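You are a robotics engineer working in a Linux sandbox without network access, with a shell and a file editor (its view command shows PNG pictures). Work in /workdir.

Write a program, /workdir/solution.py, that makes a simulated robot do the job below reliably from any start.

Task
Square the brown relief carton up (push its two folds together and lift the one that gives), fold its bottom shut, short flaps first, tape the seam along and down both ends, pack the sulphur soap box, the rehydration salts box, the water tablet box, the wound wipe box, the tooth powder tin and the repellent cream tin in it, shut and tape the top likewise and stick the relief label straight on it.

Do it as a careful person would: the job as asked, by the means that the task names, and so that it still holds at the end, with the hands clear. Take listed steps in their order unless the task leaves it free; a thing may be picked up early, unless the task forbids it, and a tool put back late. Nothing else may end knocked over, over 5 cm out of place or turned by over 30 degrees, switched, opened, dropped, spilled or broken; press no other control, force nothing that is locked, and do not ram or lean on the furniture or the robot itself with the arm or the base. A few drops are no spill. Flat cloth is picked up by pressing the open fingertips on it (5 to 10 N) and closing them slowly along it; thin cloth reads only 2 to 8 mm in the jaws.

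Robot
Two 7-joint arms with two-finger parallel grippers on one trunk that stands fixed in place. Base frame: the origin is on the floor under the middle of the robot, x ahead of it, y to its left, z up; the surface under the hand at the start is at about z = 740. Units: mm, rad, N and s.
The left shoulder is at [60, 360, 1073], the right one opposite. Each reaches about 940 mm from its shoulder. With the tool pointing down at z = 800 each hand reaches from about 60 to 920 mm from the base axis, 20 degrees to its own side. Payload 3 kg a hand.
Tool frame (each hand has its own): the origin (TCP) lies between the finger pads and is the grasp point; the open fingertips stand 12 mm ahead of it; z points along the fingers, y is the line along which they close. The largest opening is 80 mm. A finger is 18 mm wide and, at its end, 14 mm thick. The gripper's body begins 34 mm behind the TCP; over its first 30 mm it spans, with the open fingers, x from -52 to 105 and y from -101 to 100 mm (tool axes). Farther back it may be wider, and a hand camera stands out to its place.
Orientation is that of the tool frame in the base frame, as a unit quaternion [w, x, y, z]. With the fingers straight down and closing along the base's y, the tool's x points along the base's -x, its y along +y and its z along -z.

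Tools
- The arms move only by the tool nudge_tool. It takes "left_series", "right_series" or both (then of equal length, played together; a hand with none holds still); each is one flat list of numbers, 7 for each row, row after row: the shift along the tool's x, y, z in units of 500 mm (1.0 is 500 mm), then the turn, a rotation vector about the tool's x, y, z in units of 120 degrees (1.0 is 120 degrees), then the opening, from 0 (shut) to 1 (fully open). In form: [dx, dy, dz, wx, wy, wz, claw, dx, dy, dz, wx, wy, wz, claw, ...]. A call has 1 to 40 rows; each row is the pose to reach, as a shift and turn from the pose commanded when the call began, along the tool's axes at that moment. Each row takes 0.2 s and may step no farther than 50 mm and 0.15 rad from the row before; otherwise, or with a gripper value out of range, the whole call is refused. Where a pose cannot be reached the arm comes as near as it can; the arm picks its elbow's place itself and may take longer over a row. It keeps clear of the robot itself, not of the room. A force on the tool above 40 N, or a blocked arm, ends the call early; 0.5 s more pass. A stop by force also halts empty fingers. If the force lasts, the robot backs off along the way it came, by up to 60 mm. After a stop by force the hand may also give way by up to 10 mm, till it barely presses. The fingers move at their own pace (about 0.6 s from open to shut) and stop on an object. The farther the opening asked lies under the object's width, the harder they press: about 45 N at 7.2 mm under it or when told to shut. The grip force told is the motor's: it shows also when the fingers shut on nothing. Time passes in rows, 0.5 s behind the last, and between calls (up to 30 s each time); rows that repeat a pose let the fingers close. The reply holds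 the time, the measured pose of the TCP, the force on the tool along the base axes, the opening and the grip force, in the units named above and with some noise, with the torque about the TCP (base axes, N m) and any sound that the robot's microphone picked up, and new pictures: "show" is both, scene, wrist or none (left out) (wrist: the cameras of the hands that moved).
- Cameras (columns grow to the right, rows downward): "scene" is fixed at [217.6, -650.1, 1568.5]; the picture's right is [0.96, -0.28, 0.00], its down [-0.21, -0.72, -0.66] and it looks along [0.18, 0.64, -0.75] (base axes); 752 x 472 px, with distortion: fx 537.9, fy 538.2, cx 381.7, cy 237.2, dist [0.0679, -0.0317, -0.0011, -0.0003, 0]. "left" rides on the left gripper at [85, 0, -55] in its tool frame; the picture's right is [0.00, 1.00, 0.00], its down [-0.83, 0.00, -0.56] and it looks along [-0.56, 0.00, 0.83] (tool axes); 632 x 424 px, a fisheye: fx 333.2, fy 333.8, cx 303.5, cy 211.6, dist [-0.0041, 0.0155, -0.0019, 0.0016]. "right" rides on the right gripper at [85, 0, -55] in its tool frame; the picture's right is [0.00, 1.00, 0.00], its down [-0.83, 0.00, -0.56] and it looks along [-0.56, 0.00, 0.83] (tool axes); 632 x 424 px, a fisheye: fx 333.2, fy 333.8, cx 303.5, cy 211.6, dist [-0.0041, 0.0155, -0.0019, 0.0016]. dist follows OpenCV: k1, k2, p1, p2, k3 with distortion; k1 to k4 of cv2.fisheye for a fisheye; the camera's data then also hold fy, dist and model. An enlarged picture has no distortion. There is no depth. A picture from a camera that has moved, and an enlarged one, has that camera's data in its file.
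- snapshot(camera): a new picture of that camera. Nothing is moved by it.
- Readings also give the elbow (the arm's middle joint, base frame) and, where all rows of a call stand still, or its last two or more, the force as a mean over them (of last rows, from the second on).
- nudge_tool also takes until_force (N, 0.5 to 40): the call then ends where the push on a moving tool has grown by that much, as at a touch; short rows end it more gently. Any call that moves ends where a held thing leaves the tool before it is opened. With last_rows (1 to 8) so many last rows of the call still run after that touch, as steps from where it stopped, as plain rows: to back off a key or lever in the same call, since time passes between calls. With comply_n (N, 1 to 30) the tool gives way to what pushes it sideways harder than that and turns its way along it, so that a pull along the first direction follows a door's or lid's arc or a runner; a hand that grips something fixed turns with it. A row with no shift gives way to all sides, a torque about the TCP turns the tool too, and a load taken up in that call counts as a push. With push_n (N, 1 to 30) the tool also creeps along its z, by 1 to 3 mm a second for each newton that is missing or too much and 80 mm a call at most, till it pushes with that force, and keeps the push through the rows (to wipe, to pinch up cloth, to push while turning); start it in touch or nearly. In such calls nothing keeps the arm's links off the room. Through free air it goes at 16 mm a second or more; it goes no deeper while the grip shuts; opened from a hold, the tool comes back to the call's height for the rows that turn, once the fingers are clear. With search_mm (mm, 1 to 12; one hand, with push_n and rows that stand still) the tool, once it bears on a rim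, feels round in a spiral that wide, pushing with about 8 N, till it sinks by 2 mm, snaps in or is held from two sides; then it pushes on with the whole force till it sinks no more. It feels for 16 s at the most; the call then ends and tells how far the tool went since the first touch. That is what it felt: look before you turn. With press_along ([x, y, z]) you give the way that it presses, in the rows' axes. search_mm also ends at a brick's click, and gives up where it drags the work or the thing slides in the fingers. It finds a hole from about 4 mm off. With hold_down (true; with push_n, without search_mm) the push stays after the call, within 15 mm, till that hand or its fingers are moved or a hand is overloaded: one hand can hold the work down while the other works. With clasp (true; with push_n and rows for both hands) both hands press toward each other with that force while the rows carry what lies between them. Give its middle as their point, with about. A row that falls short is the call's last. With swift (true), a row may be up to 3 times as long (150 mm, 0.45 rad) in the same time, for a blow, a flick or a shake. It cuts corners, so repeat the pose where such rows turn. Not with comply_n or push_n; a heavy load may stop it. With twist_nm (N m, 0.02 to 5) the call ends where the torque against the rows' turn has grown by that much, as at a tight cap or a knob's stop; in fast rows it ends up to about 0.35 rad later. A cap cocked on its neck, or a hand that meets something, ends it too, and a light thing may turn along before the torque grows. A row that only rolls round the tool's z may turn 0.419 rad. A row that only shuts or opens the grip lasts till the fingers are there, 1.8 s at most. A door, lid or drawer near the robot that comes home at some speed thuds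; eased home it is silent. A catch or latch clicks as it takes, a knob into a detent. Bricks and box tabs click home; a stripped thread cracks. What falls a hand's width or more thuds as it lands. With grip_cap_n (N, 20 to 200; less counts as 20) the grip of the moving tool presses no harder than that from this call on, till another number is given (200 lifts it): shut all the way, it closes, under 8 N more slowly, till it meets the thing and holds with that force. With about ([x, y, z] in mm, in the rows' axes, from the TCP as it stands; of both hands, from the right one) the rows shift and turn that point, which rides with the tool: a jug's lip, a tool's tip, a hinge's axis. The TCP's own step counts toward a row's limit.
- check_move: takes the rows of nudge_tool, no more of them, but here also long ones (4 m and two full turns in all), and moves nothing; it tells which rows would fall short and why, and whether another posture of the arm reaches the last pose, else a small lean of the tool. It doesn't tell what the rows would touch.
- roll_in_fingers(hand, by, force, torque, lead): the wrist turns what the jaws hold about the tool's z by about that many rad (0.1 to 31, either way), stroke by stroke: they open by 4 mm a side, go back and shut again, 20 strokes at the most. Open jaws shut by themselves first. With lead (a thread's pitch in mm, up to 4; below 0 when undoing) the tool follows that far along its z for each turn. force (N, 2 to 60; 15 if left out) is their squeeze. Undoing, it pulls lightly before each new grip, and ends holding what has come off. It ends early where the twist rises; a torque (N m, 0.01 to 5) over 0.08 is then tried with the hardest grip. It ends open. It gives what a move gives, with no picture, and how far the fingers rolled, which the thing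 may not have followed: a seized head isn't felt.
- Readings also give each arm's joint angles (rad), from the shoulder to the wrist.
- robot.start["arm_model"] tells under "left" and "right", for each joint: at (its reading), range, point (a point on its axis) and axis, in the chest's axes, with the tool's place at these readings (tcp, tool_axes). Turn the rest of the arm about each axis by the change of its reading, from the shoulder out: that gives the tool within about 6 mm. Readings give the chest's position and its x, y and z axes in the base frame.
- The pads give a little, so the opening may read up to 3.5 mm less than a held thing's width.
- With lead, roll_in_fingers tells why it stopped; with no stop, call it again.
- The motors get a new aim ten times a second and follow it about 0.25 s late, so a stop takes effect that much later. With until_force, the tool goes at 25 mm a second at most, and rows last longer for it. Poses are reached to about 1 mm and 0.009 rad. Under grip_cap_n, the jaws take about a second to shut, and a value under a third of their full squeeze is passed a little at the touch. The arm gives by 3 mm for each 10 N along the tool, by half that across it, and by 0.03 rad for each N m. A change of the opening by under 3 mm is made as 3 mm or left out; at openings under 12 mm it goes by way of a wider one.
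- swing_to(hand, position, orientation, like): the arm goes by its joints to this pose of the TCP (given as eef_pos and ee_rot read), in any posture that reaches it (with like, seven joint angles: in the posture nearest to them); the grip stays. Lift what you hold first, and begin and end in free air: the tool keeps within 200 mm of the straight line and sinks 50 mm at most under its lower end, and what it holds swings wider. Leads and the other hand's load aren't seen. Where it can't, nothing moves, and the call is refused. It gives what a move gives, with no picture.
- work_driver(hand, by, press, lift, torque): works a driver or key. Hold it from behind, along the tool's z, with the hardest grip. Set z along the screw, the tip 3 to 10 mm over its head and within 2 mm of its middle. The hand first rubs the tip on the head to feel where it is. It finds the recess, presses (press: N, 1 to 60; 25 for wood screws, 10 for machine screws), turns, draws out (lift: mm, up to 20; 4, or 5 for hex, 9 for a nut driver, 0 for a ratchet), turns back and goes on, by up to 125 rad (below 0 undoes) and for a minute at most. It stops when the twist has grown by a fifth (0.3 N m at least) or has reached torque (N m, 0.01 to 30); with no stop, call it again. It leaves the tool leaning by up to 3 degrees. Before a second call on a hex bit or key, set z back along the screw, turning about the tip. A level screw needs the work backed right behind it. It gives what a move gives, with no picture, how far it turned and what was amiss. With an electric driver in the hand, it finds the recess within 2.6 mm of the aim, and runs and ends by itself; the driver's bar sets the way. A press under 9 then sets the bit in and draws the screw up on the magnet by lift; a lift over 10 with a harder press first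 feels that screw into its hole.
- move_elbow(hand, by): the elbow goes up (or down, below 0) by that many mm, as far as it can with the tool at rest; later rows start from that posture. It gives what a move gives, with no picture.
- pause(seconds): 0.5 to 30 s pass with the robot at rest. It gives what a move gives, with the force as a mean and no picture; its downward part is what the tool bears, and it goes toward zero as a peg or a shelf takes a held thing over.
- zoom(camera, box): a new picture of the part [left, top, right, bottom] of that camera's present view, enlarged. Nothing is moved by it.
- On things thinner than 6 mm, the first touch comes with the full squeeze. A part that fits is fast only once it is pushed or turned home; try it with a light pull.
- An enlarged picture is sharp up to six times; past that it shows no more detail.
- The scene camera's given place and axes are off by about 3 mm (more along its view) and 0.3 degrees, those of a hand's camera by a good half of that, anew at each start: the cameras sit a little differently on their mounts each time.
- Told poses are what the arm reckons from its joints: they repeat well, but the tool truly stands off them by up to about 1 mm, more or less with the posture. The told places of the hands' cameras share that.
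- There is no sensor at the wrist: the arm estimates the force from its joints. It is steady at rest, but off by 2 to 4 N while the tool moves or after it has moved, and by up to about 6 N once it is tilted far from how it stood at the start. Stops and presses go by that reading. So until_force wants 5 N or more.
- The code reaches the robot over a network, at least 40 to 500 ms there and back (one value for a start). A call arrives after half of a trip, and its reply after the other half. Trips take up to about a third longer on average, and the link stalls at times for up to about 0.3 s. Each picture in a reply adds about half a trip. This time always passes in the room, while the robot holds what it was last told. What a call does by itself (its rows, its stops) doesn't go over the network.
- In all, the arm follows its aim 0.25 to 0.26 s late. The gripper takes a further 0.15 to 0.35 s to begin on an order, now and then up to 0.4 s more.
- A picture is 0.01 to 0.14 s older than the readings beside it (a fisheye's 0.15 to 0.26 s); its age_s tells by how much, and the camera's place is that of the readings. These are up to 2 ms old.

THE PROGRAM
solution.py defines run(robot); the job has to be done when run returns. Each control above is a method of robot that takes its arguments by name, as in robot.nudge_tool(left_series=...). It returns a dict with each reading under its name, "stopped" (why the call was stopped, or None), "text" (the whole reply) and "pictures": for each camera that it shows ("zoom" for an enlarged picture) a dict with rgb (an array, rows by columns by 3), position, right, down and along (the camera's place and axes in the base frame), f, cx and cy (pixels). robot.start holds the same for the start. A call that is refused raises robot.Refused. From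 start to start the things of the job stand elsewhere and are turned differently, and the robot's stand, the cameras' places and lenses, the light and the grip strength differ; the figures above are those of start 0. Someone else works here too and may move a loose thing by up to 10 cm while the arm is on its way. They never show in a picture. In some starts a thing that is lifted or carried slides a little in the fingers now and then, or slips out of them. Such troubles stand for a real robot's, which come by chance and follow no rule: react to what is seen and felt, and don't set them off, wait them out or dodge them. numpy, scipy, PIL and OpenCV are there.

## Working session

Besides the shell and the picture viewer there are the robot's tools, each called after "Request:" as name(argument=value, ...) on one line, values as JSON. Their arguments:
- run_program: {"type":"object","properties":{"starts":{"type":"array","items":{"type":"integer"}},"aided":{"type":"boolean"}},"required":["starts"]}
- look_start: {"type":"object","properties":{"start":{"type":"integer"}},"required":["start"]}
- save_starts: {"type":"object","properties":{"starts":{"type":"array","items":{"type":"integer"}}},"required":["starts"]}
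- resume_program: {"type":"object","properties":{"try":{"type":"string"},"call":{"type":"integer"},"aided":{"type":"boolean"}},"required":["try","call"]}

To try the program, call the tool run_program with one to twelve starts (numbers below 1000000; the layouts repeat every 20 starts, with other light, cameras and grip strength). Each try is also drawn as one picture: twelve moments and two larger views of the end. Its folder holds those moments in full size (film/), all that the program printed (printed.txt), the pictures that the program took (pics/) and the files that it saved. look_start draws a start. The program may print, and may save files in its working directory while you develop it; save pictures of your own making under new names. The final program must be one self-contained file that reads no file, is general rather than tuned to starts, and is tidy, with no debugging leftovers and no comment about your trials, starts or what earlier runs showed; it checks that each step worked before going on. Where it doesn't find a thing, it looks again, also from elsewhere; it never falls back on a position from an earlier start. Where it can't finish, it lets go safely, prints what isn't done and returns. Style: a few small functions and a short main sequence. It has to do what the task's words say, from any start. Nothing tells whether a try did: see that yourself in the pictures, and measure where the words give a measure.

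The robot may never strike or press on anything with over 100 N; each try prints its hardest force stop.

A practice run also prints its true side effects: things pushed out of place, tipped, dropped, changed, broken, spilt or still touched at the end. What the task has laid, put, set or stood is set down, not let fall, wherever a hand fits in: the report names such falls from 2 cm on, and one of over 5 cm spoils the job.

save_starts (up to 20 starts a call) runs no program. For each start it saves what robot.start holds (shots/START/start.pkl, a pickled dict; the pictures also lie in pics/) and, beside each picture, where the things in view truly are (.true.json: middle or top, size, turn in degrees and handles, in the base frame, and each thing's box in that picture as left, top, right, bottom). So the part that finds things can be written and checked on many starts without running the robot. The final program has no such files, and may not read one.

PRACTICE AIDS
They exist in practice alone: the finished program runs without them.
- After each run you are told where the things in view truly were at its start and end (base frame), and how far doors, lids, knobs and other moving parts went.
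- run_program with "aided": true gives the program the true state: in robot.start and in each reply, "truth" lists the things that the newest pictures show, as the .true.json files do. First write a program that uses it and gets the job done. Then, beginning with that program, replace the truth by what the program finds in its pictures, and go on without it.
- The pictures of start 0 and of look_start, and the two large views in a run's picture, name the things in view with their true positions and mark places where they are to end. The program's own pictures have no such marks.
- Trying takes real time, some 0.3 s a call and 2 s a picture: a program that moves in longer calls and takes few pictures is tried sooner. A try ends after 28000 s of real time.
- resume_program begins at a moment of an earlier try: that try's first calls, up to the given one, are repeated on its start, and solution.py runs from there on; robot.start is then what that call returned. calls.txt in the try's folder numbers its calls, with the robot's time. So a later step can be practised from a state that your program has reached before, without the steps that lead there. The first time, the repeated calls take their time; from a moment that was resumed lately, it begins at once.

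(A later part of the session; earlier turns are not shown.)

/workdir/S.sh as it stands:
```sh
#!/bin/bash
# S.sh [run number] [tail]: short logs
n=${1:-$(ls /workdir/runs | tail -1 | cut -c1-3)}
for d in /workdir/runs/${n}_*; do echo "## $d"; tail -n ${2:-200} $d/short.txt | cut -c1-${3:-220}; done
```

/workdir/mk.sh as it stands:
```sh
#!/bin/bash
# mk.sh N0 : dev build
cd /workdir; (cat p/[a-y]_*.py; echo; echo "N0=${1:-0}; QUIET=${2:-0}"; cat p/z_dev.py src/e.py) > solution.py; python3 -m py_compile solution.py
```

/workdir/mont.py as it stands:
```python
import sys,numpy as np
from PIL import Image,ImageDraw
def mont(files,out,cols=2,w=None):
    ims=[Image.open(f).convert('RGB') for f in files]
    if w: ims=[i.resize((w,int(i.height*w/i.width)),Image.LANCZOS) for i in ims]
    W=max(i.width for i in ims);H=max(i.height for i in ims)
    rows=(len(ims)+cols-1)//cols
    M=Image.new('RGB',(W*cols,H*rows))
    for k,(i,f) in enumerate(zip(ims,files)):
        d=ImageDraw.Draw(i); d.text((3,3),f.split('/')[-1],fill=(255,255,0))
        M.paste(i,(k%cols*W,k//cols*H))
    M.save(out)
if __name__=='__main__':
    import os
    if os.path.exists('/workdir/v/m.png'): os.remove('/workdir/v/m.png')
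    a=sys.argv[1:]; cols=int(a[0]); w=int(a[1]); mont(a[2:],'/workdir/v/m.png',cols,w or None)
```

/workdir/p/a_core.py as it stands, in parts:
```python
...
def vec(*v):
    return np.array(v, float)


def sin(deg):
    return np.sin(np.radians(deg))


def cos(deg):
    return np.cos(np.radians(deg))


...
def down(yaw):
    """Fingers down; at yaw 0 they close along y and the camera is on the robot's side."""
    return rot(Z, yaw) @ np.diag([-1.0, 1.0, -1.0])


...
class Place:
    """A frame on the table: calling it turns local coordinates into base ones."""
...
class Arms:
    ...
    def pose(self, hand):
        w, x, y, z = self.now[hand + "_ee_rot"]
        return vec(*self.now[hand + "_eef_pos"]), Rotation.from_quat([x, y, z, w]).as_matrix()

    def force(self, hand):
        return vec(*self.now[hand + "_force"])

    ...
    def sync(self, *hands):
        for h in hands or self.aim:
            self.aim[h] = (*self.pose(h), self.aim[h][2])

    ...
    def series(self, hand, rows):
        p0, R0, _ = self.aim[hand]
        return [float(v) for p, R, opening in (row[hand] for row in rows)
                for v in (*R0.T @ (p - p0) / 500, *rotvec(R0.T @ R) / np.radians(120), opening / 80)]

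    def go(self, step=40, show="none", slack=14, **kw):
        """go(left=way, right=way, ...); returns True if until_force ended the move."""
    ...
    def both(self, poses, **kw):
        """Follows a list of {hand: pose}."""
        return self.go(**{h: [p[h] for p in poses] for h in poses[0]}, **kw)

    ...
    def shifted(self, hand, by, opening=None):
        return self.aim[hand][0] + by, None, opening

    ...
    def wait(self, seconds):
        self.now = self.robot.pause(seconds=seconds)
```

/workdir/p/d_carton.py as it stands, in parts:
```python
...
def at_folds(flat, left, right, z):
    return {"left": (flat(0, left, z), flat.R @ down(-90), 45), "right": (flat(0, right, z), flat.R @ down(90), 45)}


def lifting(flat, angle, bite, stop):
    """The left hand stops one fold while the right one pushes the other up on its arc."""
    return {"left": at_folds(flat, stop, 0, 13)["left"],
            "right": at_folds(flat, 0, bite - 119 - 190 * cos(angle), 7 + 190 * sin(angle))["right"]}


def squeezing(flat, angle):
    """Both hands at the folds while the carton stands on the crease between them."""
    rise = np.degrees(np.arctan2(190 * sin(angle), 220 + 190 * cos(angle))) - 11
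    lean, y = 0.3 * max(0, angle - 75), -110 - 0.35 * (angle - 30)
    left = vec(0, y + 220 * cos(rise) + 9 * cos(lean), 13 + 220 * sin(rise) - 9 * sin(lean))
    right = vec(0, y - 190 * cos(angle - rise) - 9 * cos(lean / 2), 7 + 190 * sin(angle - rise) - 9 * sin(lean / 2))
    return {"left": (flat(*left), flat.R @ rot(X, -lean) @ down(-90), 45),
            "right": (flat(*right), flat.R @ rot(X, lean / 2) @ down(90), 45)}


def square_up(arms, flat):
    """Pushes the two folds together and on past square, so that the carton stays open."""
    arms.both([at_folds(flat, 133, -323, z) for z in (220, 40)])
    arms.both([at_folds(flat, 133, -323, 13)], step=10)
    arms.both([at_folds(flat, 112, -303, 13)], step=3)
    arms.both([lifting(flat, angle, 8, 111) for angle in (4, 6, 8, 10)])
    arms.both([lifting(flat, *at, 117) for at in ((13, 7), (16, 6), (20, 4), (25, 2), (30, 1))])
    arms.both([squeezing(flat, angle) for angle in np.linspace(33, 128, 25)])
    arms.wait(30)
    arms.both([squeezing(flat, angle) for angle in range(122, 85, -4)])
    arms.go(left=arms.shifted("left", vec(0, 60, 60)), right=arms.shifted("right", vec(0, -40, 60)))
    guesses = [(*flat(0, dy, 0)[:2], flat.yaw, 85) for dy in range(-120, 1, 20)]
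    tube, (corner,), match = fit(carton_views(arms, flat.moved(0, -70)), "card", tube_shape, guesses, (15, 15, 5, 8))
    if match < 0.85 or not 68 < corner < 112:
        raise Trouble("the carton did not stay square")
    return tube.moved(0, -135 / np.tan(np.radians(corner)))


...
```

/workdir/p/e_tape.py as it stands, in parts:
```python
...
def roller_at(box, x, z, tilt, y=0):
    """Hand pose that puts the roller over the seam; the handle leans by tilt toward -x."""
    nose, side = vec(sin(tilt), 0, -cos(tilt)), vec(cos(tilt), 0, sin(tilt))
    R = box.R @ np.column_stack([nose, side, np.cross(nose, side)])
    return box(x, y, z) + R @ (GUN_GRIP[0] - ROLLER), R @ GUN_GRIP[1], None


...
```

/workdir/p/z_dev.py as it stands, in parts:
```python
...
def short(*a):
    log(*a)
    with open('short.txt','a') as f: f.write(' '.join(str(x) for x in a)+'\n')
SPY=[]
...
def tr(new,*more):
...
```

```bash
cd /workdir; cp src/e.py src/full.py; cat > src/e.py <<'E'
def main(a):
    flat=Place(390,-124,.4)
    a.aim.update(at_folds(flat,112,-303,13))
    a.sync()
    def rep(k):
        o=a.robot.snapshot(camera='scene'); a.now=o if 'left_force' in o else a.now
        short(k,np.round(a.force('left')),np.round(a.force('right')),np.round(a.pose('right')[0]),tr(SPY[0].new,'carton'))
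    def st(z,y):
        a.both([{'left':at_folds(flat,112,0,13)['left'],'right':at_folds(flat,0,y,z)['right']}],step=4); rep((z,y))
    for z in (13,20,27,34,41): st(z,-303)
    for y in (-301,-299,-297,-295,-293): st(41,y)
E
./mk.sh 30 1
```

```text
(no output)
```

Request:
resume_program(try="062_start3", call=30, aided=true)

```text
start 3: the program ran to its end; ended at 72 s after 16 calls; force stops 1, the hardest at 43 N; side effects: none; picture: runs/063_start3/film.png
truly, at the start (base frame, mm): brown relief carton middle [403.0, -85.0, 742.0], turned -90.0 degrees; sulphur soap box middle [290.0, 134.0, 754.0], turned 53.0 degrees; brown relief carton inside top [363.0, -85.0, 838.0], turned -90.0 degrees; rehydration salts box middle [424.0, 316.0, 756.0], turned 82.0 degrees; water tablet box middle [286.0, 251.0, 752.0], turned -121.0 degrees; wound wipe box middle [397.0, 193.0, 755.0], turned 33.0 degrees; tooth powder tin middle [543.0, 265.0, 757.0], turned -21.0 degrees; repellent cream tin middle [629.0, 251.0, 754.0], turned -128.0 degrees; relief label middle [516.0, 116.0, 815.0], turned -90.0 degrees; carton leaflet middle [757.0, -180.0, 873.0], turned -90.0 degrees; brown relief carton left top flap middle [493.0, -70.0, 749.0], turned to 0.0 degrees (shut 90.0, open 0.0); brown relief carton front top flap middle [497.0, -85.0, 742.0], turned to 0.0 degrees (shut 90.0, open 0.0); brown relief carton back top flap middle [497.0, -275.0, 752.0], turned to 0.0 degrees (shut 90.0, open 0.0); label feeder middle [544.0, 116.0, 777.0], turned -90.0 degrees; brown relief carton left wall middle [403.0, -70.0, 749.0], turned to 2.0 degrees (shut 90.0, open 0.0); brown relief carton back wall middle [403.0, -275.0, 752.0], turned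 to 178.0 degrees (shut 90.0, open 0.0)
truly, at the end (base frame, mm): brown relief carton middle [390.0, -124.0, 742.0], turned -90.0 degrees; sulphur soap box middle [290.0, 134.0, 754.0], turned 53.0 degrees; brown relief carton inside top [350.0, -125.0, 838.0], turned -90.0 degrees; rehydration salts box middle [424.0, 316.0, 756.0], turned 82.0 degrees; water tablet box middle [286.0, 251.0, 752.0], turned -121.0 degrees; wound wipe box middle [397.0, 193.0, 755.0], turned 33.0 degrees; tooth powder tin middle [543.0, 265.0, 757.0], turned -21.0 degrees; repellent cream tin middle [629.0, 251.0, 754.0], turned -128.0 degrees; relief label middle [516.0, 116.0, 815.0], turned -90.0 degrees; brown relief carton left wall middle [390.0, -109.0, 749.0], turned to 2.0 degrees (shut 90.0, open 0.0); brown relief carton right wall middle [391.0, -330.0, 745.0], turned to 2.0 degrees (shut 90.0, open 0.0); brown relief carton back wall middle [391.0, -314.0, 752.0], turned to 178.0 degrees (shut 90.0, open 0.0); brown relief carton left top flap middle [480.0, -109.0, 749.0], turned to 0.1 degrees (shut 90.0, open 0.0); brown relief carton left bottom flap middle [300.0, -110.0, 749.0], turned to 0.1 degrees (shut 90.0, open 0.0); brown relief carton right top flap middle [481.0, -329.0, 745.0], turned to -0.0 degrees (shut 90.0, open 0.0); brown relief carton right bottom flap middle [301.0, -330.0, 745.0], turned to -0.0 degrees (shut 90.0, open 0.0)
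truly, parts that move: brown relief carton left top flap turns from 90 (shut) to 0 (open) degrees: 0 at the start, 0 to 0.1 on the way, 0.1 at the end; brown relief carton front top flap turns from 90 (shut) to 0 (open) degrees: 0 at the start, 0 to 0.1 on the way, 0.1 at the end; brown relief carton back top flap turns from 90 (shut) to 0 (open) degrees: 0 at the start, 0 to 0.3 on the way, 0.3 at the end; brown relief carton left wall turns from 90 (shut) to 0 (open) degrees: 2 at the start, 2 to 11.8 on the way, 2 at the end; brown relief carton back wall turns from 90 (shut) to 0 (open) degrees: 178 at the start, 168.2 to 178 on the way, 178 at the end; brown relief carton back bottom flap turns from 90 (shut) to 0 (open) degrees: 0 at the start, 0 to 0.3 on the way, 0.3 at the end; brown relief carton front bottom flap turns from 90 (shut) to 0 (open) degrees: 0 at the start, 0 to 0 on the way, 0 at the end; brown relief carton left bottom flap turns from 90 (shut) to 0 (open) degrees: 0 at the start, 0 to 0.1 on the way, 0.1 at the end
```

```bash
cd /workdir; ./S.sh; head -45 runs/062_start3/calls.txt | tail -22 | tr '\n' ';'
```

```text
## /workdir/runs/063_start3
(13, -303) [-1. 32.  7.] [ -0. -34.   1.] [ 393. -432.  754.] C[390,-124,742] y-90 t0 I[350,-124,838] kw 177 lw 3
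(20, -303) [-1. 32.  6.] [  1. -33.   2.] [ 393. -432.  761.] C[390,-124,742] y-90 t0 I[350,-124,838] kw 175 lw 5
(27, -303) [-1. 32.  6.] [ -0. -34.   2.] [ 393. -431.  768.] C[390,-124,742] y-90 t0 I[350,-124,838] kw 173 lw 7
(34, -303) [-1. 31.  5.] [  1. -32.   2.] [ 392. -431.  775.] C[390,-125,742] y-90 t0 I[350,-125,838] kw 171 lw 9
(41, -303) [-1. 30.  5.] [  0. -30.   3.] [ 393. -430.  782.] C[390,-125,742] y-90 t0 I[350,-125,838] kw 168 lw 12
(41, -301) [-2. 31.  6.] [  0. -36.   5.] [ 392. -430.  782.] C[390,-125,742] y-90 t0 I[350,-125,838] kw 168 lw 12
(41, -299) [-1. 33.  7.] [ -0. -39.   6.] [ 393. -429.  782.] C[390,-124,742] y-90 t0 I[351,-124,838] kw 168 lw 12
45[72] l[390,-6,753] F[0,-1,1] r[392,-428,782] F[0,0,-1] in row 1 (right hand): the force on the tool passed its limit at 43 N (the readings are from after the stop); the commande
TROUBLE 45 stopped in row 1 (right hand): the force on the tool passed its limit at 43 N (the readings are from after the stop); the commanded pose is now the measured one ['st:1047']
11 26.8 s nudge_tool;12 27.6 s nudge_tool;13 29.3 s nudge_tool;14 31.5 s nudge_tool;15 32.6 s nudge_tool;16 34.4 s nudge_tool;17 35.8 s nudge_tool;18 37.6 s nudge_tool;19 39.5 s nudge_tool;20 39.6 s snapshot;21 43.2 s nudge_tool;22 44.0 s nudge_tool;23 46.5 s nudge_tool;24 49.5 s nudge_tool;25 51.6 s nudge_tool;26 54.8 s nudge_tool;27 56.3 s nudge_tool;28 60.8 s nudge_tool;29 62.0 s nudge_tool;30 64.0 s nudge_tool;31 65.5 s nudge_tool;32 65.6 s snapshot;
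```

```bash
cd /workdir; cp src/full.py src/e.py; python3 - <<'E'
s=open('p/d_carton.py').read()
i=s.index('def lifting'); j=s.index('def squeezing')
s=s[:i]+'''def lifting(flat, angle):
    """The left hand stops one fold while the right one pushes the other up on its arc."""
    right = at_folds(flat, 0, -105.5 - 0.38 * angle - 190 * cos(angle), 7 + 190 * sin(angle))["right"]
    return dict(at_folds(flat, 119, 0, 13), right=right)


'''+s[j:]
i=s.index("    arms.both([at_folds(flat, 112"); j=s.index("    arms.wait(30)\n    arms.both([squeezing")
s=s[:i]+'''    arms.both([lifting(flat, 2)], step=3)
    arms.both([lifting(flat, angle) for angle in range(4, 31, 2)] + [squeezing(flat, angle) for angle in range(35, 124, 4)])
'''+s[j:]
s=s.replace('range(122, 85, -4)','range(118, 85, -4)')
open('p/d_carton.py','w').write(s)
E
./mk.sh 0 0
```

```text
(no output)
```

Request:
run_program(starts=[3], aided=true)

```text
start 3: the program ran to its end; ended at 307 s after 94 calls; force stops 0; side effects: relief carton front bottom is still touched; relief gun is still touched; picture: runs/064_start3/film.png
truly, at the start (base frame, mm): brown relief carton middle [403.0, -85.0, 742.0], turned -90.0 degrees; sulphur soap box middle [290.0, 134.0, 754.0], turned 53.0 degrees; brown relief carton inside top [363.0, -85.0, 838.0], turned -90.0 degrees; rehydration salts box middle [424.0, 316.0, 756.0], turned 82.0 degrees; water tablet box middle [286.0, 251.0, 752.0], turned -121.0 degrees; wound wipe box middle [397.0, 193.0, 755.0], turned 33.0 degrees; tooth powder tin middle [543.0, 265.0, 757.0], turned -21.0 degrees; repellent cream tin middle [629.0, 251.0, 754.0], turned -128.0 degrees; relief label middle [516.0, 116.0, 815.0], turned -90.0 degrees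; carton leaflet middle [757.0, -180.0, 873.0], turned -90.0 degrees; brown relief carton left top flap middle [493.0, -70.0, 749.0], turned to 0.0 degrees (shut 90.0, open 0.0); brown relief carton front top flap middle [497.0, -85.0, 742.0], turned to 0.0 degrees (shut 90.0, open 0.0); brown relief carton back top flap middle [497.0, -275.0, 752.0], turned to 0.0 degrees (shut 90.0, open 0.0); label feeder middle [544.0, 116.0, 777.0], turned -90.0 degrees; brown relief carton left wall middle [403.0, -70.0, 749.0], turned to 2.0 degrees (shut 90.0, open 0.0); brown relief carton back wall middle [403.0, -275.0, 752.0], turned to 178.0 degrees (shut 90.0, open 0.0)
truly, at the end (base frame, mm): brown relief carton middle [410.0, -115.0, 881.0], turned -160.0 degrees; sulphur soap box middle [290.0, 134.0, 754.0], turned 53.0 degrees; brown relief carton inside top [444.0, -206.0, 921.0], turned -160.0 degrees; rehydration salts box middle [424.0, 316.0, 756.0], turned 82.0 degrees; water tablet box middle [286.0, 251.0, 752.0], turned -121.0 degrees; wound wipe box middle [397.0, 193.0, 755.0], turned 33.0 degrees; tooth powder tin middle [543.0, 265.0, 757.0], turned -21.0 degrees; repellent cream tin middle [629.0, 251.0, 754.0], turned -128.0 degrees; relief label middle [516.0, 116.0, 815.0], turned -90.0 degrees; brown relief carton left bottom flap middle [500.0, -184.0, 923.0], turned to 90.0 degrees (shut 90.0, open 0.0); red tape gun middle [284.0, -247.0, 1076.0], turned 18.0 degrees; brown relief carton front bottom flap middle [427.0, -161.0, 927.0], turned to 90.3 degrees (shut 90.0, open 0.0); brown relief carton back bottom flap middle [455.0, -254.0, 927.0], turned to 90.2 degrees (shut 90.0, open 0.0); brown relief carton right bottom flap middle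 [382.0, -231.0, 923.0], turned to 90.0 degrees (shut 90.0, open 0.0); brown relief carton back wall middle [472.0, -299.0, 881.0], turned to 92.0 degrees (shut 90.0, open 0.0); brown relief carton front top flap middle [410.0, -116.0, 788.0], turned to 0.0 degrees (shut 90.0, open 0.0)
truly, parts that move: brown relief carton left top flap turns from 90 (shut) to 0 (open) degrees: 0 at the start, 0 to 0 on the way, 0 at the end; brown relief carton front top flap turns from 90 (shut) to 0 (open) degrees: 0 at the start, 0 to 1.5 on the way, 0 at the end; brown relief carton back top flap turns from 90 (shut) to 0 (open) degrees: 0 at the start, 0 to 0.7 on the way, 0.7 at the end; brown relief carton left wall turns from 90 (shut) to 0 (open) degrees: 2 at the start, 2 to 135 on the way, 88 at the end; brown relief carton back wall turns from 90 (shut) to 0 (open) degrees: 178 at the start, 45 to 178 on the way, 92 at the end; brown relief carton back bottom flap turns from 90 (shut) to 0 (open) degrees: 0 at the start, 0 to 90.3 on the way, 90.2 at the end; brown relief carton right bottom flap turns from 90 (shut) to 0 (open) degrees: -0 at the start, -0 to 146.1 on the way, 90 at the end; brown relief carton right wall turns from 90 (shut) to 0 (open) degrees: 2 at the start, 2 to 91.7 on the way, 88 at the end
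```

```bash
cd /workdir; ./S.sh | tail -n +22
```

```text
> square_up @27
  fit@36 carton (390,-198,0.2) [82] 0.98 | C[389,-196,742] y-90 t0 I[350,-196,838] kw 99 rw 81
> tumble @36
  fit@48 carton (454,-195,89.8) [0, 0, 0, 1, 7] 0.92 | C[355,-195,881] y-90 t90 I[452,-194,921] kw 91 lw 89 rw 89
> tuck_short_flaps @48
  fit@53 carton (453,-195,89.9) [1, 0, 96, 1, 94] 0.94 | C[354,-194,881] y-90 t90 I[451,-194,921] kw 91 lbf 90 lw 89 rbf 90 rw 89
> steer @53
  fit@61 carton (452,-194,28.2) [-1, 1, 98, -1, 95] 0.96 | C[404,-109,881] y-152 t90 I[449,-195,921] kw 88 lbf 90 lw 92 rbf 89 rw 92
> crease_long_flaps @63
> flatten @66
  fit@72 carton (441,-200,17.7) [2, 92, 99, 94, 95] 0.87 | C[410,-115,881] y-160 t90 I[444,-205,921] fbf 90 kbf 90 kw 92 lbf 90 rbf 90 rw 88
> take_gun @72
  fit@74 gun (418,-636,-0.5)  0.95 | 
  fit@76 gun (416,-634,0.9)  0.87 | [417,-637,769] y0 t0
> stroke @79
   86 TEXT ['heard: rip, rip, rip']
   88 TEXT ['heard: rip, rip, rip']
   92 TEXT ['heard: rip']
   93 TEXT ["right hand out of reach, approached as far as the arm can: row 20 (row 20: the arm would meet the robot's body; short by 10.0 mm and 0.052 rad)", 'heard: rip']
TROUBLE 93 a pose was out of reach ['tape_shut:811', 'stroke:796', 'move:775']
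```

```bash
cd /workdir; d=runs/064_start3; python3 mont.py 2 700 $d/fit_061_carton.jpg $d/fit_072_carton.jpg $d/film/10* $d/film/11*; grep -E '^(6[4-9]|7[0-2]|8[0-9]|9[0-9])\[' $d/log.txt | cut -c1-130
```

```text
65[241] l[380,-61,1107] F[1,-2,-1] q[1.0,-0.2,-0.1,2.2,0.0,0.9,-0.2] r[523,-328,1107] F[1,0,0] q[0.4,-0.2,-0.3,2.2,0.1,1.2,-2.0] 
66[242] r[452,-419,1227] F[0,1,-2] q[0.2,-0.5,-0.4,2.2,0.1,1.5,-1.7] 
67[246] l[410,-216,1021] F[1,-1,0] q[1.1,0.5,0.1,1.6,-0.6,1.2,1.9] 
68[248] l[410,-217,951] F[0,-1,10] q[1.1,0.5,0.1,1.6,-0.6,1.1,2.0] 
69[250] l[383,-226,950] F[4,-2,7] q[0.9,0.4,0.2,2.0,-0.9,0.5,1.4] 
70[252] l[382,-226,944] F[2,-1,14] q[0.9,0.4,0.2,2.0,-0.9,0.5,1.4] 
71[253] r[451,-419,1227] F[0,2,0] q[0.2,-0.5,-0.4,2.2,0.1,1.5,-1.7] 
72[254] r[451,-419,1227] F[0,2,0] q[0.2,-0.5,-0.4,2.2,0.1,1.5,-1.7] 
80[269] r[372,-654,1020] F[0,-1,-4] w22.1 q[-0.3,-0.4,-0.5,2.7,0.0,0.6,-0.8] 
81[273]S r[552,-375,1214] F[5,3,-5] w22.1 q[-1.0,0.2,0.6,1.7,0.9,2.0,1.0] 
82[277] r[624,-141,1050] F[6,3,-5] w21.8 q[-0.5,0.5,0.7,1.8,0.9,1.4,1.2] 
83[279] r[624,-141,1050] F[6,3,-5] w21.8 q[-0.5,0.5,0.7,1.8,0.9,1.4,1.2] 
84[281] r[625,-140,1098] F[6,3,-5] w21.8 q[-0.6,0.5,0.7,1.8,0.9,1.5,1.2] 
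85[284] r[570,-158,1128] F[4,2,-5] w21.8 q[-0.7,0.2,0.7,2.0,1.1,1.5,1.0] 
86[288] r[521,-174,1127] F[6,4,3] w21.8 q[-0.7,0.0,0.7,2.2,1.1,1.6,0.9] 
87[290] l[364,-53,1037] F[2,-3,4] q[0.8,-0.2,0.1,2.5,-0.6,0.4,1.0] 
88[294] r[407,-210,1129] F[6,4,5] w21.8 q[-0.7,-0.4,0.5,2.5,1.2,1.9,0.7] 
89[297] l[506,-144,977] F[-2,0,0] q[1.0,0.4,-0.2,1.9,0.4,0.6,-0.7] 
90[298] l[506,-143,946] F[-1,-1,0] q[1.0,0.4,-0.2,2.0,0.5,0.5,-0.8] 
91[300] l[506,-144,943] F[-2,0,14] q[1.0,0.4,-0.2,2.0,0.5,0.5,-0.8] 
92[303] r[364,-224,1128] F[4,3,5] w21.8 q[-0.7,-0.5,0.5,2.6,1.1,2.0,0.7] 
93[307] r[241,-262,1095] F[4,3,0] w22.1 q[-0.8,-0.9,0.2,3.0,1.0,2.1,-0.1] 
```

View /workdir/v/m.png

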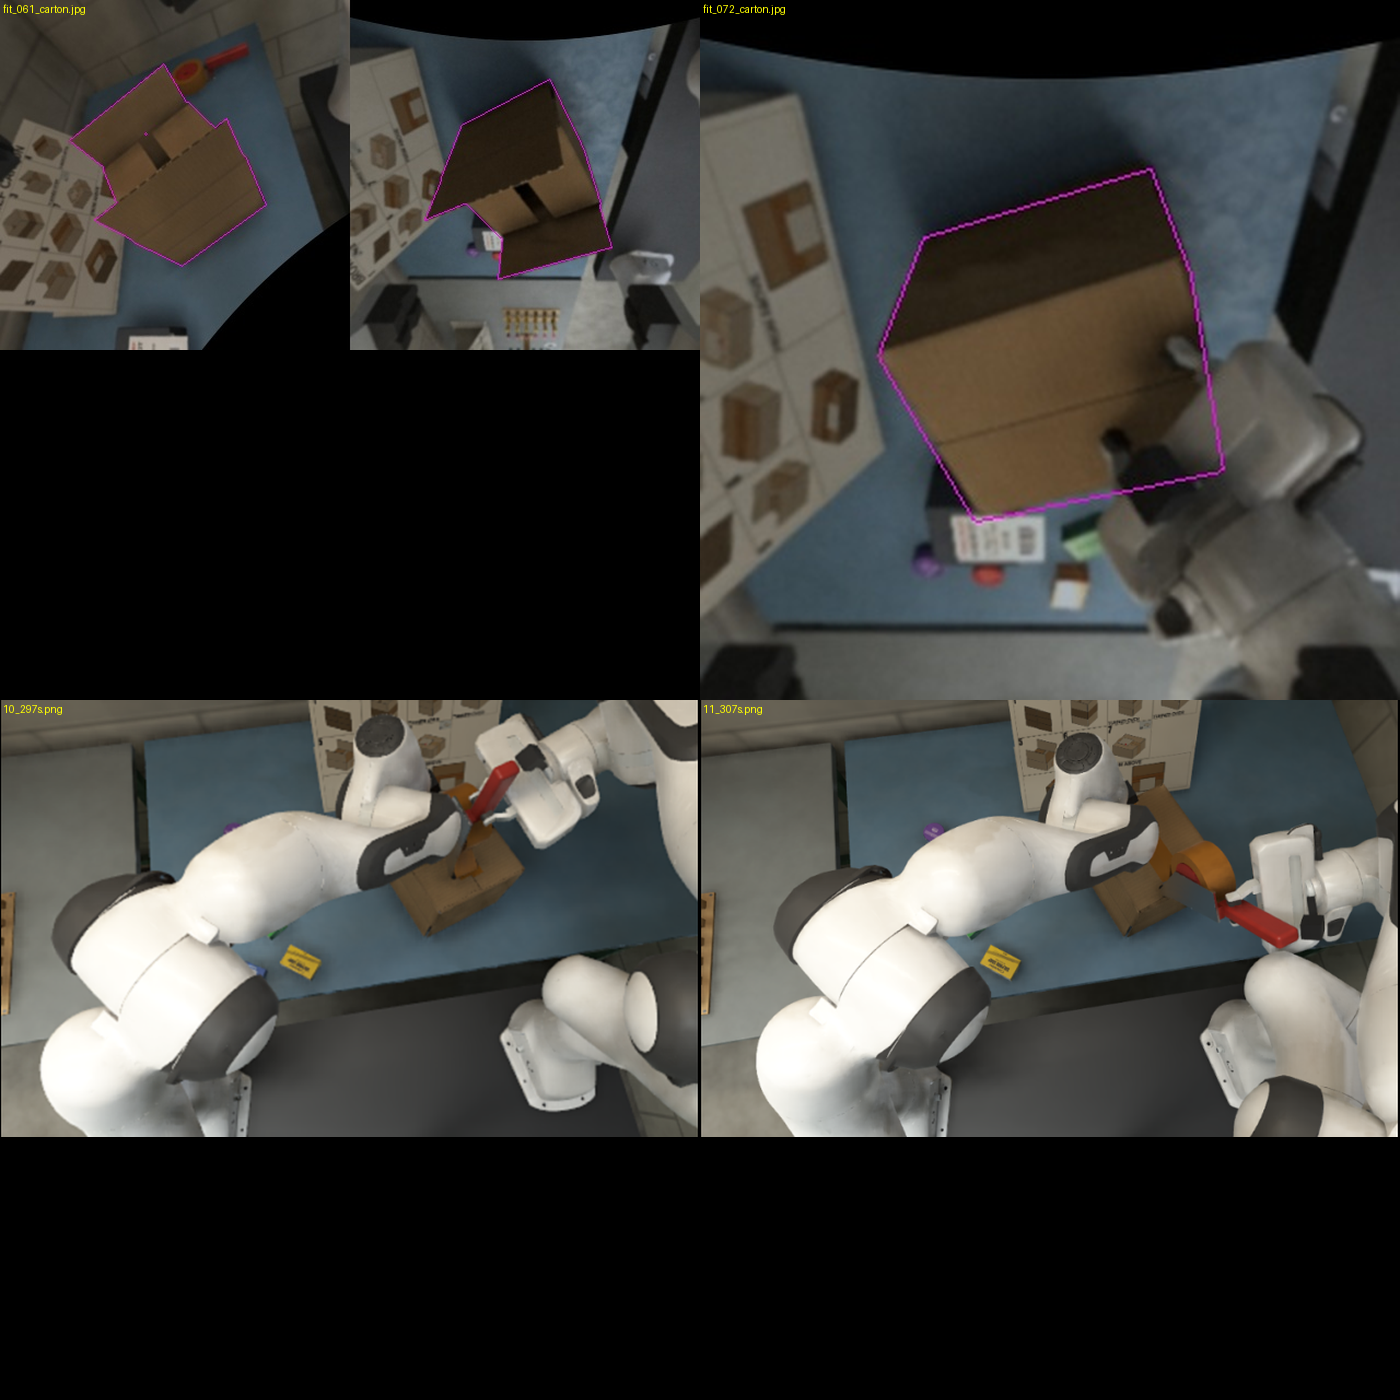

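```bash
cd /workdir; grep -h 'aim' runs/03[6-9]_start8/log.txt | cut -c1-150 | tail -14; cat > src/e.py <<'E'
def main(a):
    a.go(left=[a.shifted('left',Z*100),(vec(400,300,1100),down(-60),60)])
    first=True
    for top in (189.5,96.5):
      for y in (-100,-200,-280):
        for yaw in (20,28,36,44):
            out=''
            for x in range(430,531,20):
                box=Place(x,y,yaw)
                W=[roller_at(box,u,top+z,t) for u,z,t in ((-60,15,3),(-104,15,3),(-110,20,50),(-125,-6,50),(-123,-55,50),(-140,-50,40),(-140,30,20))]
                o=a.robot.r.check_move(right_series=a.series('right',[{'right':(p,R,0)} for p,R,_ in W]))
                t=o['text']
                if first or (x,y,yaw)==(430,-200,20): short(t[:600]); first=False
                import re
                m=[float(v) for v in re.findall(r'short by ([\d.]+) mm',t)]
                out+=f" {max(m):4.0f}{'B' if 'body' in t else ' '}" if m else '    . '
            short(top,y,yaw,out)
E
./mk.sh 92 1
```

```text
      aim [128.  -0. -55.] meas [129.5  -0.9 -55.2] F [-0.5 -0.4 -0.6] M [-0.09  0.14  0.13]
      aim [123.6  -0.  -55. ] meas [127.8  -0.4 -55.8] F [ 3.5 -0.6 -1.3] M [ 0.1  -0.37  0.25]
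      aim [122.2  -0.   -8. ] meas [127.4  -0.4  -9.4] F [ 3.7 -0.1 -2.4] M [ 0.17 -0.44  0.08]
      aim [102.   0.  15.] meas [100.9  -1.   15.8] F [ 2.3 -0.4  1.2] M [0.23 0.26 0.1 ]
      aim [80. -0. 14.] meas [79.  -1.  15.5] F [0.7 0.9 2.6] M [ 0.    0.18 -0.03]
      aim [-60.    0.   14.4] meas [-60.1  -0.9  15.8] F [1.7 0.2 4.5] M [-0.16  0.22  0.16]
      aim [-104.     0.    14.2] meas [-105.2   -0.6   15.7] F [2.  0.8 6.9] M [-0.09  0.38  0.2 ]
      aim [-125.    0.   -6.] meas [-127.9   -0.7   -7.5] F [-1.4  0.8 -1.6] M [-0.01  0.79  0.07]
      aim [-123.6    0.    -6. ] meas [-127.4   -0.3   -8.1] F [-3.   0.3 -1.6] M [-0.08  1.02  0.02]
      aim [-122.    0.  -55.] meas [-125.8   -0.2  -56.5] F [-3.8  0.1  0.9] M [-0.19  1.22  0.1 ]
      aim [-122.    0.  -55.] meas [-126.2    0.3  -55.9] F [-5.8  0.4 -1.2] M [-0.02  0.96  0.21]
      aim [-122.   -0.  -55.] meas [-128.5    1.   -54.9] F [-12.7  -0.7   5.9] M [0.19 1.03 0.28]
      aim [-122.    0.  -55.] meas [-129.4    1.5  -52.7] F [-15.6  -1.2  13.3] M [0.26 1.   0.27]
      aim [-150.    0.  -55.] meas [-149.4   -0.5  -55.2] F [ 0.9  0.1 -1. ] M [-0.13  0.29  0.19]
```

Request:
resume_program(try="064_start3", call=92)

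```text
start 3: the program ran to its end; ended at 316 s after 145 calls; force stops 0; side effects: relief gun is still touched; picture: runs/065_start3/film.png
truly, at the start (base frame, mm): brown relief carton middle [403.0, -85.0, 742.0], turned -90.0 degrees; sulphur soap box middle [290.0, 134.0, 754.0], turned 53.0 degrees; brown relief carton inside top [363.0, -85.0, 838.0], turned -90.0 degrees; rehydration salts box middle [424.0, 316.0, 756.0], turned 82.0 degrees; water tablet box middle [286.0, 251.0, 752.0], turned -121.0 degrees; wound wipe box middle [397.0, 193.0, 755.0], turned 33.0 degrees; tooth powder tin middle [543.0, 265.0, 757.0], turned -21.0 degrees; repellent cream tin middle [629.0, 251.0, 754.0], turned -128.0 degrees; relief label middle [516.0, 116.0, 815.0], turned -90.0 degrees; carton leaflet middle [757.0, -180.0, 873.0], turned -90.0 degrees; brown relief carton left top flap middle [493.0, -70.0, 749.0], turned to 0.0 degrees (shut 90.0, open 0.0); brown relief carton front top flap middle [497.0, -85.0, 742.0], turned to 0.0 degrees (shut 90.0, open 0.0); brown relief carton back top flap middle [497.0, -275.0, 752.0], turned to 0.0 degrees (shut 90.0, open 0.0); label feeder middle [544.0, 116.0, 777.0], turned -90.0 degrees; brown relief carton left wall middle [403.0, -70.0, 749.0], turned to 2.0 degrees (shut 90.0, open 0.0); brown relief carton back wall middle [403.0, -275.0, 752.0], turned to 178.0 degrees (shut 90.0, open 0.0)
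truly, at the end (base frame, mm): brown relief carton middle [410.0, -115.0, 881.0], turned -160.0 degrees; sulphur soap box middle [290.0, 134.0, 754.0], turned 53.0 degrees; brown relief carton inside top [444.0, -205.0, 921.0], turned -160.0 degrees; rehydration salts box middle [424.0, 316.0, 756.0], turned 82.0 degrees; water tablet box middle [286.0, 251.0, 752.0], turned -121.0 degrees; wound wipe box middle [397.0, 193.0, 755.0], turned 33.0 degrees; tooth powder tin middle [543.0, 265.0, 757.0], turned -21.0 degrees; repellent cream tin middle [629.0, 251.0, 754.0], turned -128.0 degrees; relief label middle [516.0, 116.0, 815.0], turned -90.0 degrees; red tape gun middle [383.0, -216.0, 1084.0], turned 23.0 degrees; brown relief carton right bottom flap middle [382.0, -230.0, 923.0], turned to 90.0 degrees (shut 90.0, open 0.0); brown relief carton front bottom flap middle [427.0, -160.0, 927.0], turned to 90.2 degrees (shut 90.0, open 0.0); brown relief carton back bottom flap middle [455.0, -253.0, 927.0], turned to 90.2 degrees (shut 90.0, open 0.0); brown relief carton left bottom flap middle [500.0, -183.0, 923.0], turned to 90.0 degrees (shut 90.0, open 0.0); brown relief carton right wall middle [336.0, -246.0, 881.0], turned to 88.0 degrees (shut 90.0, open 0.0); brown relief carton back wall middle [471.0, -298.0, 881.0], turned to 92.0 degrees (shut 90.0, open 0.0)
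truly, parts that move: brown relief carton left top flap turns from 90 (shut) to 0 (open) degrees: 0 at the start, 0 to 0 on the way, 0 at the end; brown relief carton front top flap turns from 90 (shut) to 0 (open) degrees: 0 at the start, 0 to 1.5 on the way, 0.7 at the end; brown relief carton back top flap turns from 90 (shut) to 0 (open) degrees: 0 at the start, -0.2 to 1.7 on the way, 1.6 at the end; brown relief carton left wall turns from 90 (shut) to 0 (open) degrees: 2 at the start, 2 to 135 on the way, 88 at the end; brown relief carton back wall turns from 90 (shut) to 0 (open) degrees: 178 at the start, 45 to 178 on the way, 92 at the end; brown relief carton back bottom flap turns from 90 (shut) to 0 (open) degrees: 0 at the start, 0 to 90.3 on the way, 90.2 at the end; brown relief carton front bottom flap turns from 90 (shut) to 0 (open) degrees: 0 at the start, -0.1 to 90.3 on the way, 90.2 at the end; brown relief carton left bottom flap turns from 90 (shut) to 0 (open) degrees: 0 at the start, 0 to 146.5 on the way, 90 at the end
```

```bash
cd /workdir; ./S.sh "" 100 500
```

```text
## /workdir/runs/065_start3
right hand would fall short: row 3, 4, 5, 6, 7 (row 3: joint 4 at its end (1 is at the shoulder); short by 52.0 mm and 0.279 rad; another posture of the arm reaches the last pose)
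189.5 -100 20    52    38    24     8     7     . 
189.5 -100 28     5B    7B    .     .     .     . 
189.5 -100 36     .     .     .     .     .     . 
189.5 -100 44     .     .     .     .     .     . 
right hand would fall short: row 3, 4, 5, 6 (row 3: the arm would meet the robot's body; short by 12.0 mm and 0.07 rad; another posture of the arm reaches the last pose)
189.5 -200 20    12B   19B   46B    .     .     . 
189.5 -200 28     .     .     .     .     .     . 
189.5 -200 36     .     .     .     .     .     . 
189.5 -200 44     .     .     .     .     .     . 
189.5 -280 20     .     .     .     .     .     . 
189.5 -280 28     .     .     .     .     .     . 
189.5 -280 36     .     .     .     .     .     . 
189.5 -280 44     .     .     .     .     .     . 
96.5 -100 20    69    52    35    16    15     . 
96.5 -100 28    26B    7B    .     .     .     . 
96.5 -100 36     .     .     .     .     .     . 
96.5 -100 44     .     .     .     .     .     . 
right hand would fall short: row 3, 4, 5, 6, 7 (row 3: the arm would meet the robot's body; short by 42.0 mm and 0.227 rad; another posture of the arm reaches the last pose)
96.5 -200 20    42B   22B   28B    .     .     . 
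96.5 -200 28     .     .     .     .     .     . 
96.5 -200 36     .     .     .     .     .     . 
96.5 -200 44     .     .     .     .     .     . 
96.5 -280 20     .     .     .     .     .     . 
96.5 -280 28     .     .     .     .     .     . 
96.5 -280 36     .     .     .     .     .     . 
96.5 -280 44     .     .     .     .     .     . 
```

```bash
cd /workdir && cp src/full.py src/e.py && cat mk.sh && wc -l p/*.py && cat src/full.py && cat p/a_core.py
```

```text
#!/bin/bash
# mk.sh N0 : dev build
cd /workdir; (cat p/[a-y]_*.py; echo; echo "N0=${1:-0}; QUIET=${2:-0}"; cat p/z_dev.py src/e.py) > solution.py; python3 -m py_compile solution.py
  204 p/a_core.py
  135 p/b_cam.py
  190 p/c_things.py
  188 p/d_carton.py
  102 p/e_tape.py
   87 p/f_pack.py
   58 p/g_label.py
   70 p/z_dev.py
 1034 total
def main(a):
    b=Bench(a); dump(b)
    gun=take_gun(a,b.gun); lay_gun(a,b.park); T(a,'gun')
    flat=drag_flat(a,b.flat,b.opening)
    tube=square_up(a,flat)
    box=stand_bottom_up(a,tube,b.spot)
    box=fold_bottom(a,box,b.spot)
    box=tape_shut(a,box,UPTURNED,b.park,b.park)
    box=turn_upright(a,box)
    box=pack(a,b,box)
    fold_top(a,box)
    box=tape_shut(a,box,RIM,b.park,gun)
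    stick_label(a,b,box)
    log('DONE')
import cv2
import numpy as np
from scipy.optimize import minimize
from scipy.spatial.transform import Rotation

X, Y, Z = np.eye(3)
HANDS = (("left", 1), ("right", -1))
TABLE = 740.0
TIP = 12.0                      # fingertips ahead of the grasp point
STILL = (None, None, None)      # a way point that changes nothing


class Trouble(Exception):
    """A step did not work."""


# ---------------------------------------------------------------- geometry

def vec(*v):
    return np.array(v, float)


def sin(deg):
    return np.sin(np.radians(deg))


def cos(deg):
    return np.cos(np.radians(deg))


def unit(v):
    return np.asarray(v, float) / np.linalg.norm(v)


def wrap(deg, period=360):
    return (deg + period / 2) % period - period / 2


def rot(axis, deg):
    return Rotation.from_rotvec(axis * np.radians(deg)).as_matrix()


def rotvec(R):
    return Rotation.from_matrix(R).as_rotvec()


def down(yaw):
    """Fingers down; at yaw 0 they close along y and the camera is on the robot's side."""
    return rot(Z, yaw) @ np.diag([-1.0, 1.0, -1.0])


def lifted(pose, by):
    return pose[0] + by * Z, pose[1], pose[2]


class Place:
    """A frame on the table: calling it turns local coordinates into base ones."""

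    def __init__(self, x, y, yaw):
        self.o, self.yaw, self.R = vec(x, y, TABLE), yaw, rot(Z, yaw)

    def __call__(self, *v):
        return self.o + self.R @ vec(*v)

    def points(self, local):
        return self.o + np.array(local) @ self.R.T

    def local(self, p):
        return (p - self.o) @ self.R

    def moved(self, dx=0, dy=0, turn=0):
        return Place(*self(dx, dy, 0)[:2], self.yaw + turn)

    def tips(self, at, R, opening=None):
        """Hand pose with the fingertips' middle at a local point, turned by a local R."""
        R = self.R @ R
        return self(*at) - TIP * R[:, 2], R, opening


# ---------------------------------------------------------------- motion

class Arms:
    """Moves the hands through absolute poses (position, rotation, opening in mm)."""

    def __init__(self, robot):
        self.robot, self.now = robot, robot.start
        self.aim = {h: (*self.pose(h), 80.0) for h, _ in HANDS}
        self.squint = {h: np.zeros(3) for h, _ in HANDS}

    def pose(self, hand):
        w, x, y, z = self.now[hand + "_ee_rot"]
        return vec(*self.now[hand + "_eef_pos"]), Rotation.from_quat([x, y, z, w]).as_matrix()

    def force(self, hand):
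        return vec(*self.now[hand + "_force"])

    def width(self, hand):
        return self.now[hand + "_grip_width"]

    def sync(self, *hands):
        for h in hands or self.aim:
            self.aim[h] = (*self.pose(h), self.aim[h][2])

    def rows(self, ways, step):
        """Cuts way points into rows, equally many for each hand; None keeps a value."""
        last = {h: self.aim[h] for h in ways}
        rows = []
        for i in range(max(map(len, ways.values()))):
            goal = {h: tuple(a if v is None else v for a, v in zip(last[h], w[min(i, len(w) - 1)]))
                    for h, w in ways.items()}
            turn = {h: rotvec(last[h][1].T @ goal[h][1]) for h in ways}
            n = max(1, *(int(np.ceil(max(np.linalg.norm(goal[h][0] - last[h][0]) / step,
                                         np.linalg.norm(turn[h]) / 0.12) - 1e-6)) for h in ways))
            for t in np.arange(1, n + 1) / n:
                rows.append({h: (last[h][0] + t * (goal[h][0] - last[h][0]),
                                 last[h][1] @ Rotation.from_rotvec(t * turn[h]).as_matrix(),
                                 goal[h][2]) for h in ways})
            last = goal
        return rows

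    def series(self, hand, rows):
        p0, R0, _ = self.aim[hand]
        return [float(v) for p, R, opening in (row[hand] for row in rows)
                for v in (*R0.T @ (p - p0) / 500, *rotvec(R0.T @ R) / np.radians(120), opening / 80)]

    def go(self, step=40, show="none", slack=14, **kw):
        """go(left=way, right=way, ...); returns True if until_force ended the move."""
        ways = {h: kw.pop(h) for h, _ in HANDS if h in kw}
        rows = self.rows({h: w if isinstance(w, list) else [w] for h, w in ways.items()}, step)
        while rows:
            n = 1
            while n < min(40, len(rows)) and all(
                    np.linalg.norm(rotvec(self.aim[h][1].T @ rows[n][h][1])) < 2 for h in ways):
                n += 1
            part, rows, start = rows[:n], rows[n:], dict(self.aim)
            self.now = self.robot.nudge_tool(show="none" if rows else show, **kw,
                                             **{h + "_series": self.series(h, part) for h in ways})
            self.aim.update(part[-1])
            stopped = self.now["stopped"]
            if stopped:
                self.sync()
            elif "push_n" in kw:
                self.follow_creep(ways, kw, start)
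            if stopped and "until_force" in kw and "as much as was asked" in stopped:
                return True
            if stopped:
                raise Trouble(stopped)
            short = max(max(np.linalg.norm(self.pose(h)[0] - self.aim[h][0]),
                            90 * np.linalg.norm(rotvec(self.pose(h)[1].T @ self.aim[h][1]))) for h in ways)
            if short > 14:
                self.sync(*ways)
            if short > slack:
                raise Trouble("a pose was out of reach")
        return False

    def both(self, poses, **kw):
        """Follows a list of {hand: pose}."""
        return self.go(**{h: [p[h] for p in poses] for h in poses[0]}, **kw)

    def follow_creep(self, hands, kw, start):
        for h in hands:
            p, R, opening = self.aim[h]
            along = start[h][1] @ kw["press_along"]
            give = kw["push_n"] * (0.15 + 0.15 * (along @ R[:, 2]) ** 2)
            self.aim[h] = p + along * ((self.pose(h)[0] - p) @ along + give), R, opening

    def shifted(self, hand, by, opening=None):
        return self.aim[hand][0] + by, None, opening

    def raised(self, hand, height):
        return self.shifted(hand, Z * max(0, TABLE + height - self.aim[hand][0][2]))

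    def grip(self, hand, opening):
        self.go(**{hand: [(None, None, opening)] * 4})
        return self.width(hand)

    def press(self, hand, way, along, newton, **kw):
        """Follows the way while pressing along a base direction."""
        along = [float(v) for v in self.aim[hand][1].T @ along]
        self.go(**{hand: way}, push_n=newton, press_along=along, **kw)

    def swing(self, hand, pose, like):
        """Goes to a pose in a posture like the one given, or in a straight line if there is no such way."""
        x, y, z, w = Rotation.from_matrix(pose[1]).as_quat()
        try:
            self.now = self.robot.swing_to(hand=hand, position=[float(v) for v in pose[0]],
                                           orientation=[float(v) for v in (w, x, y, z)], like=like)
            self.sync(hand)
        except self.robot.Refused:
            self.go(**{hand: pose})

    def look(self, **ways):
        """Goes there, comes to rest and gives those hands' pictures."""
        self.go(slack=80, **ways)
        self.go(show="wrist", **{h: STILL for h in ways})
        return [self.picture(h) for h in ways]

    def picture(self, hand):
        pic = self.now["pictures"][hand]
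        axes = np.array([pic["right"], pic["down"], pic["along"]])
        return dict(pic, axes=Rotation.from_rotvec(self.squint[hand]).as_matrix().T @ axes, opening=self.width(hand))

    def wait(self, seconds):
        self.now = self.robot.pause(seconds=seconds)
```

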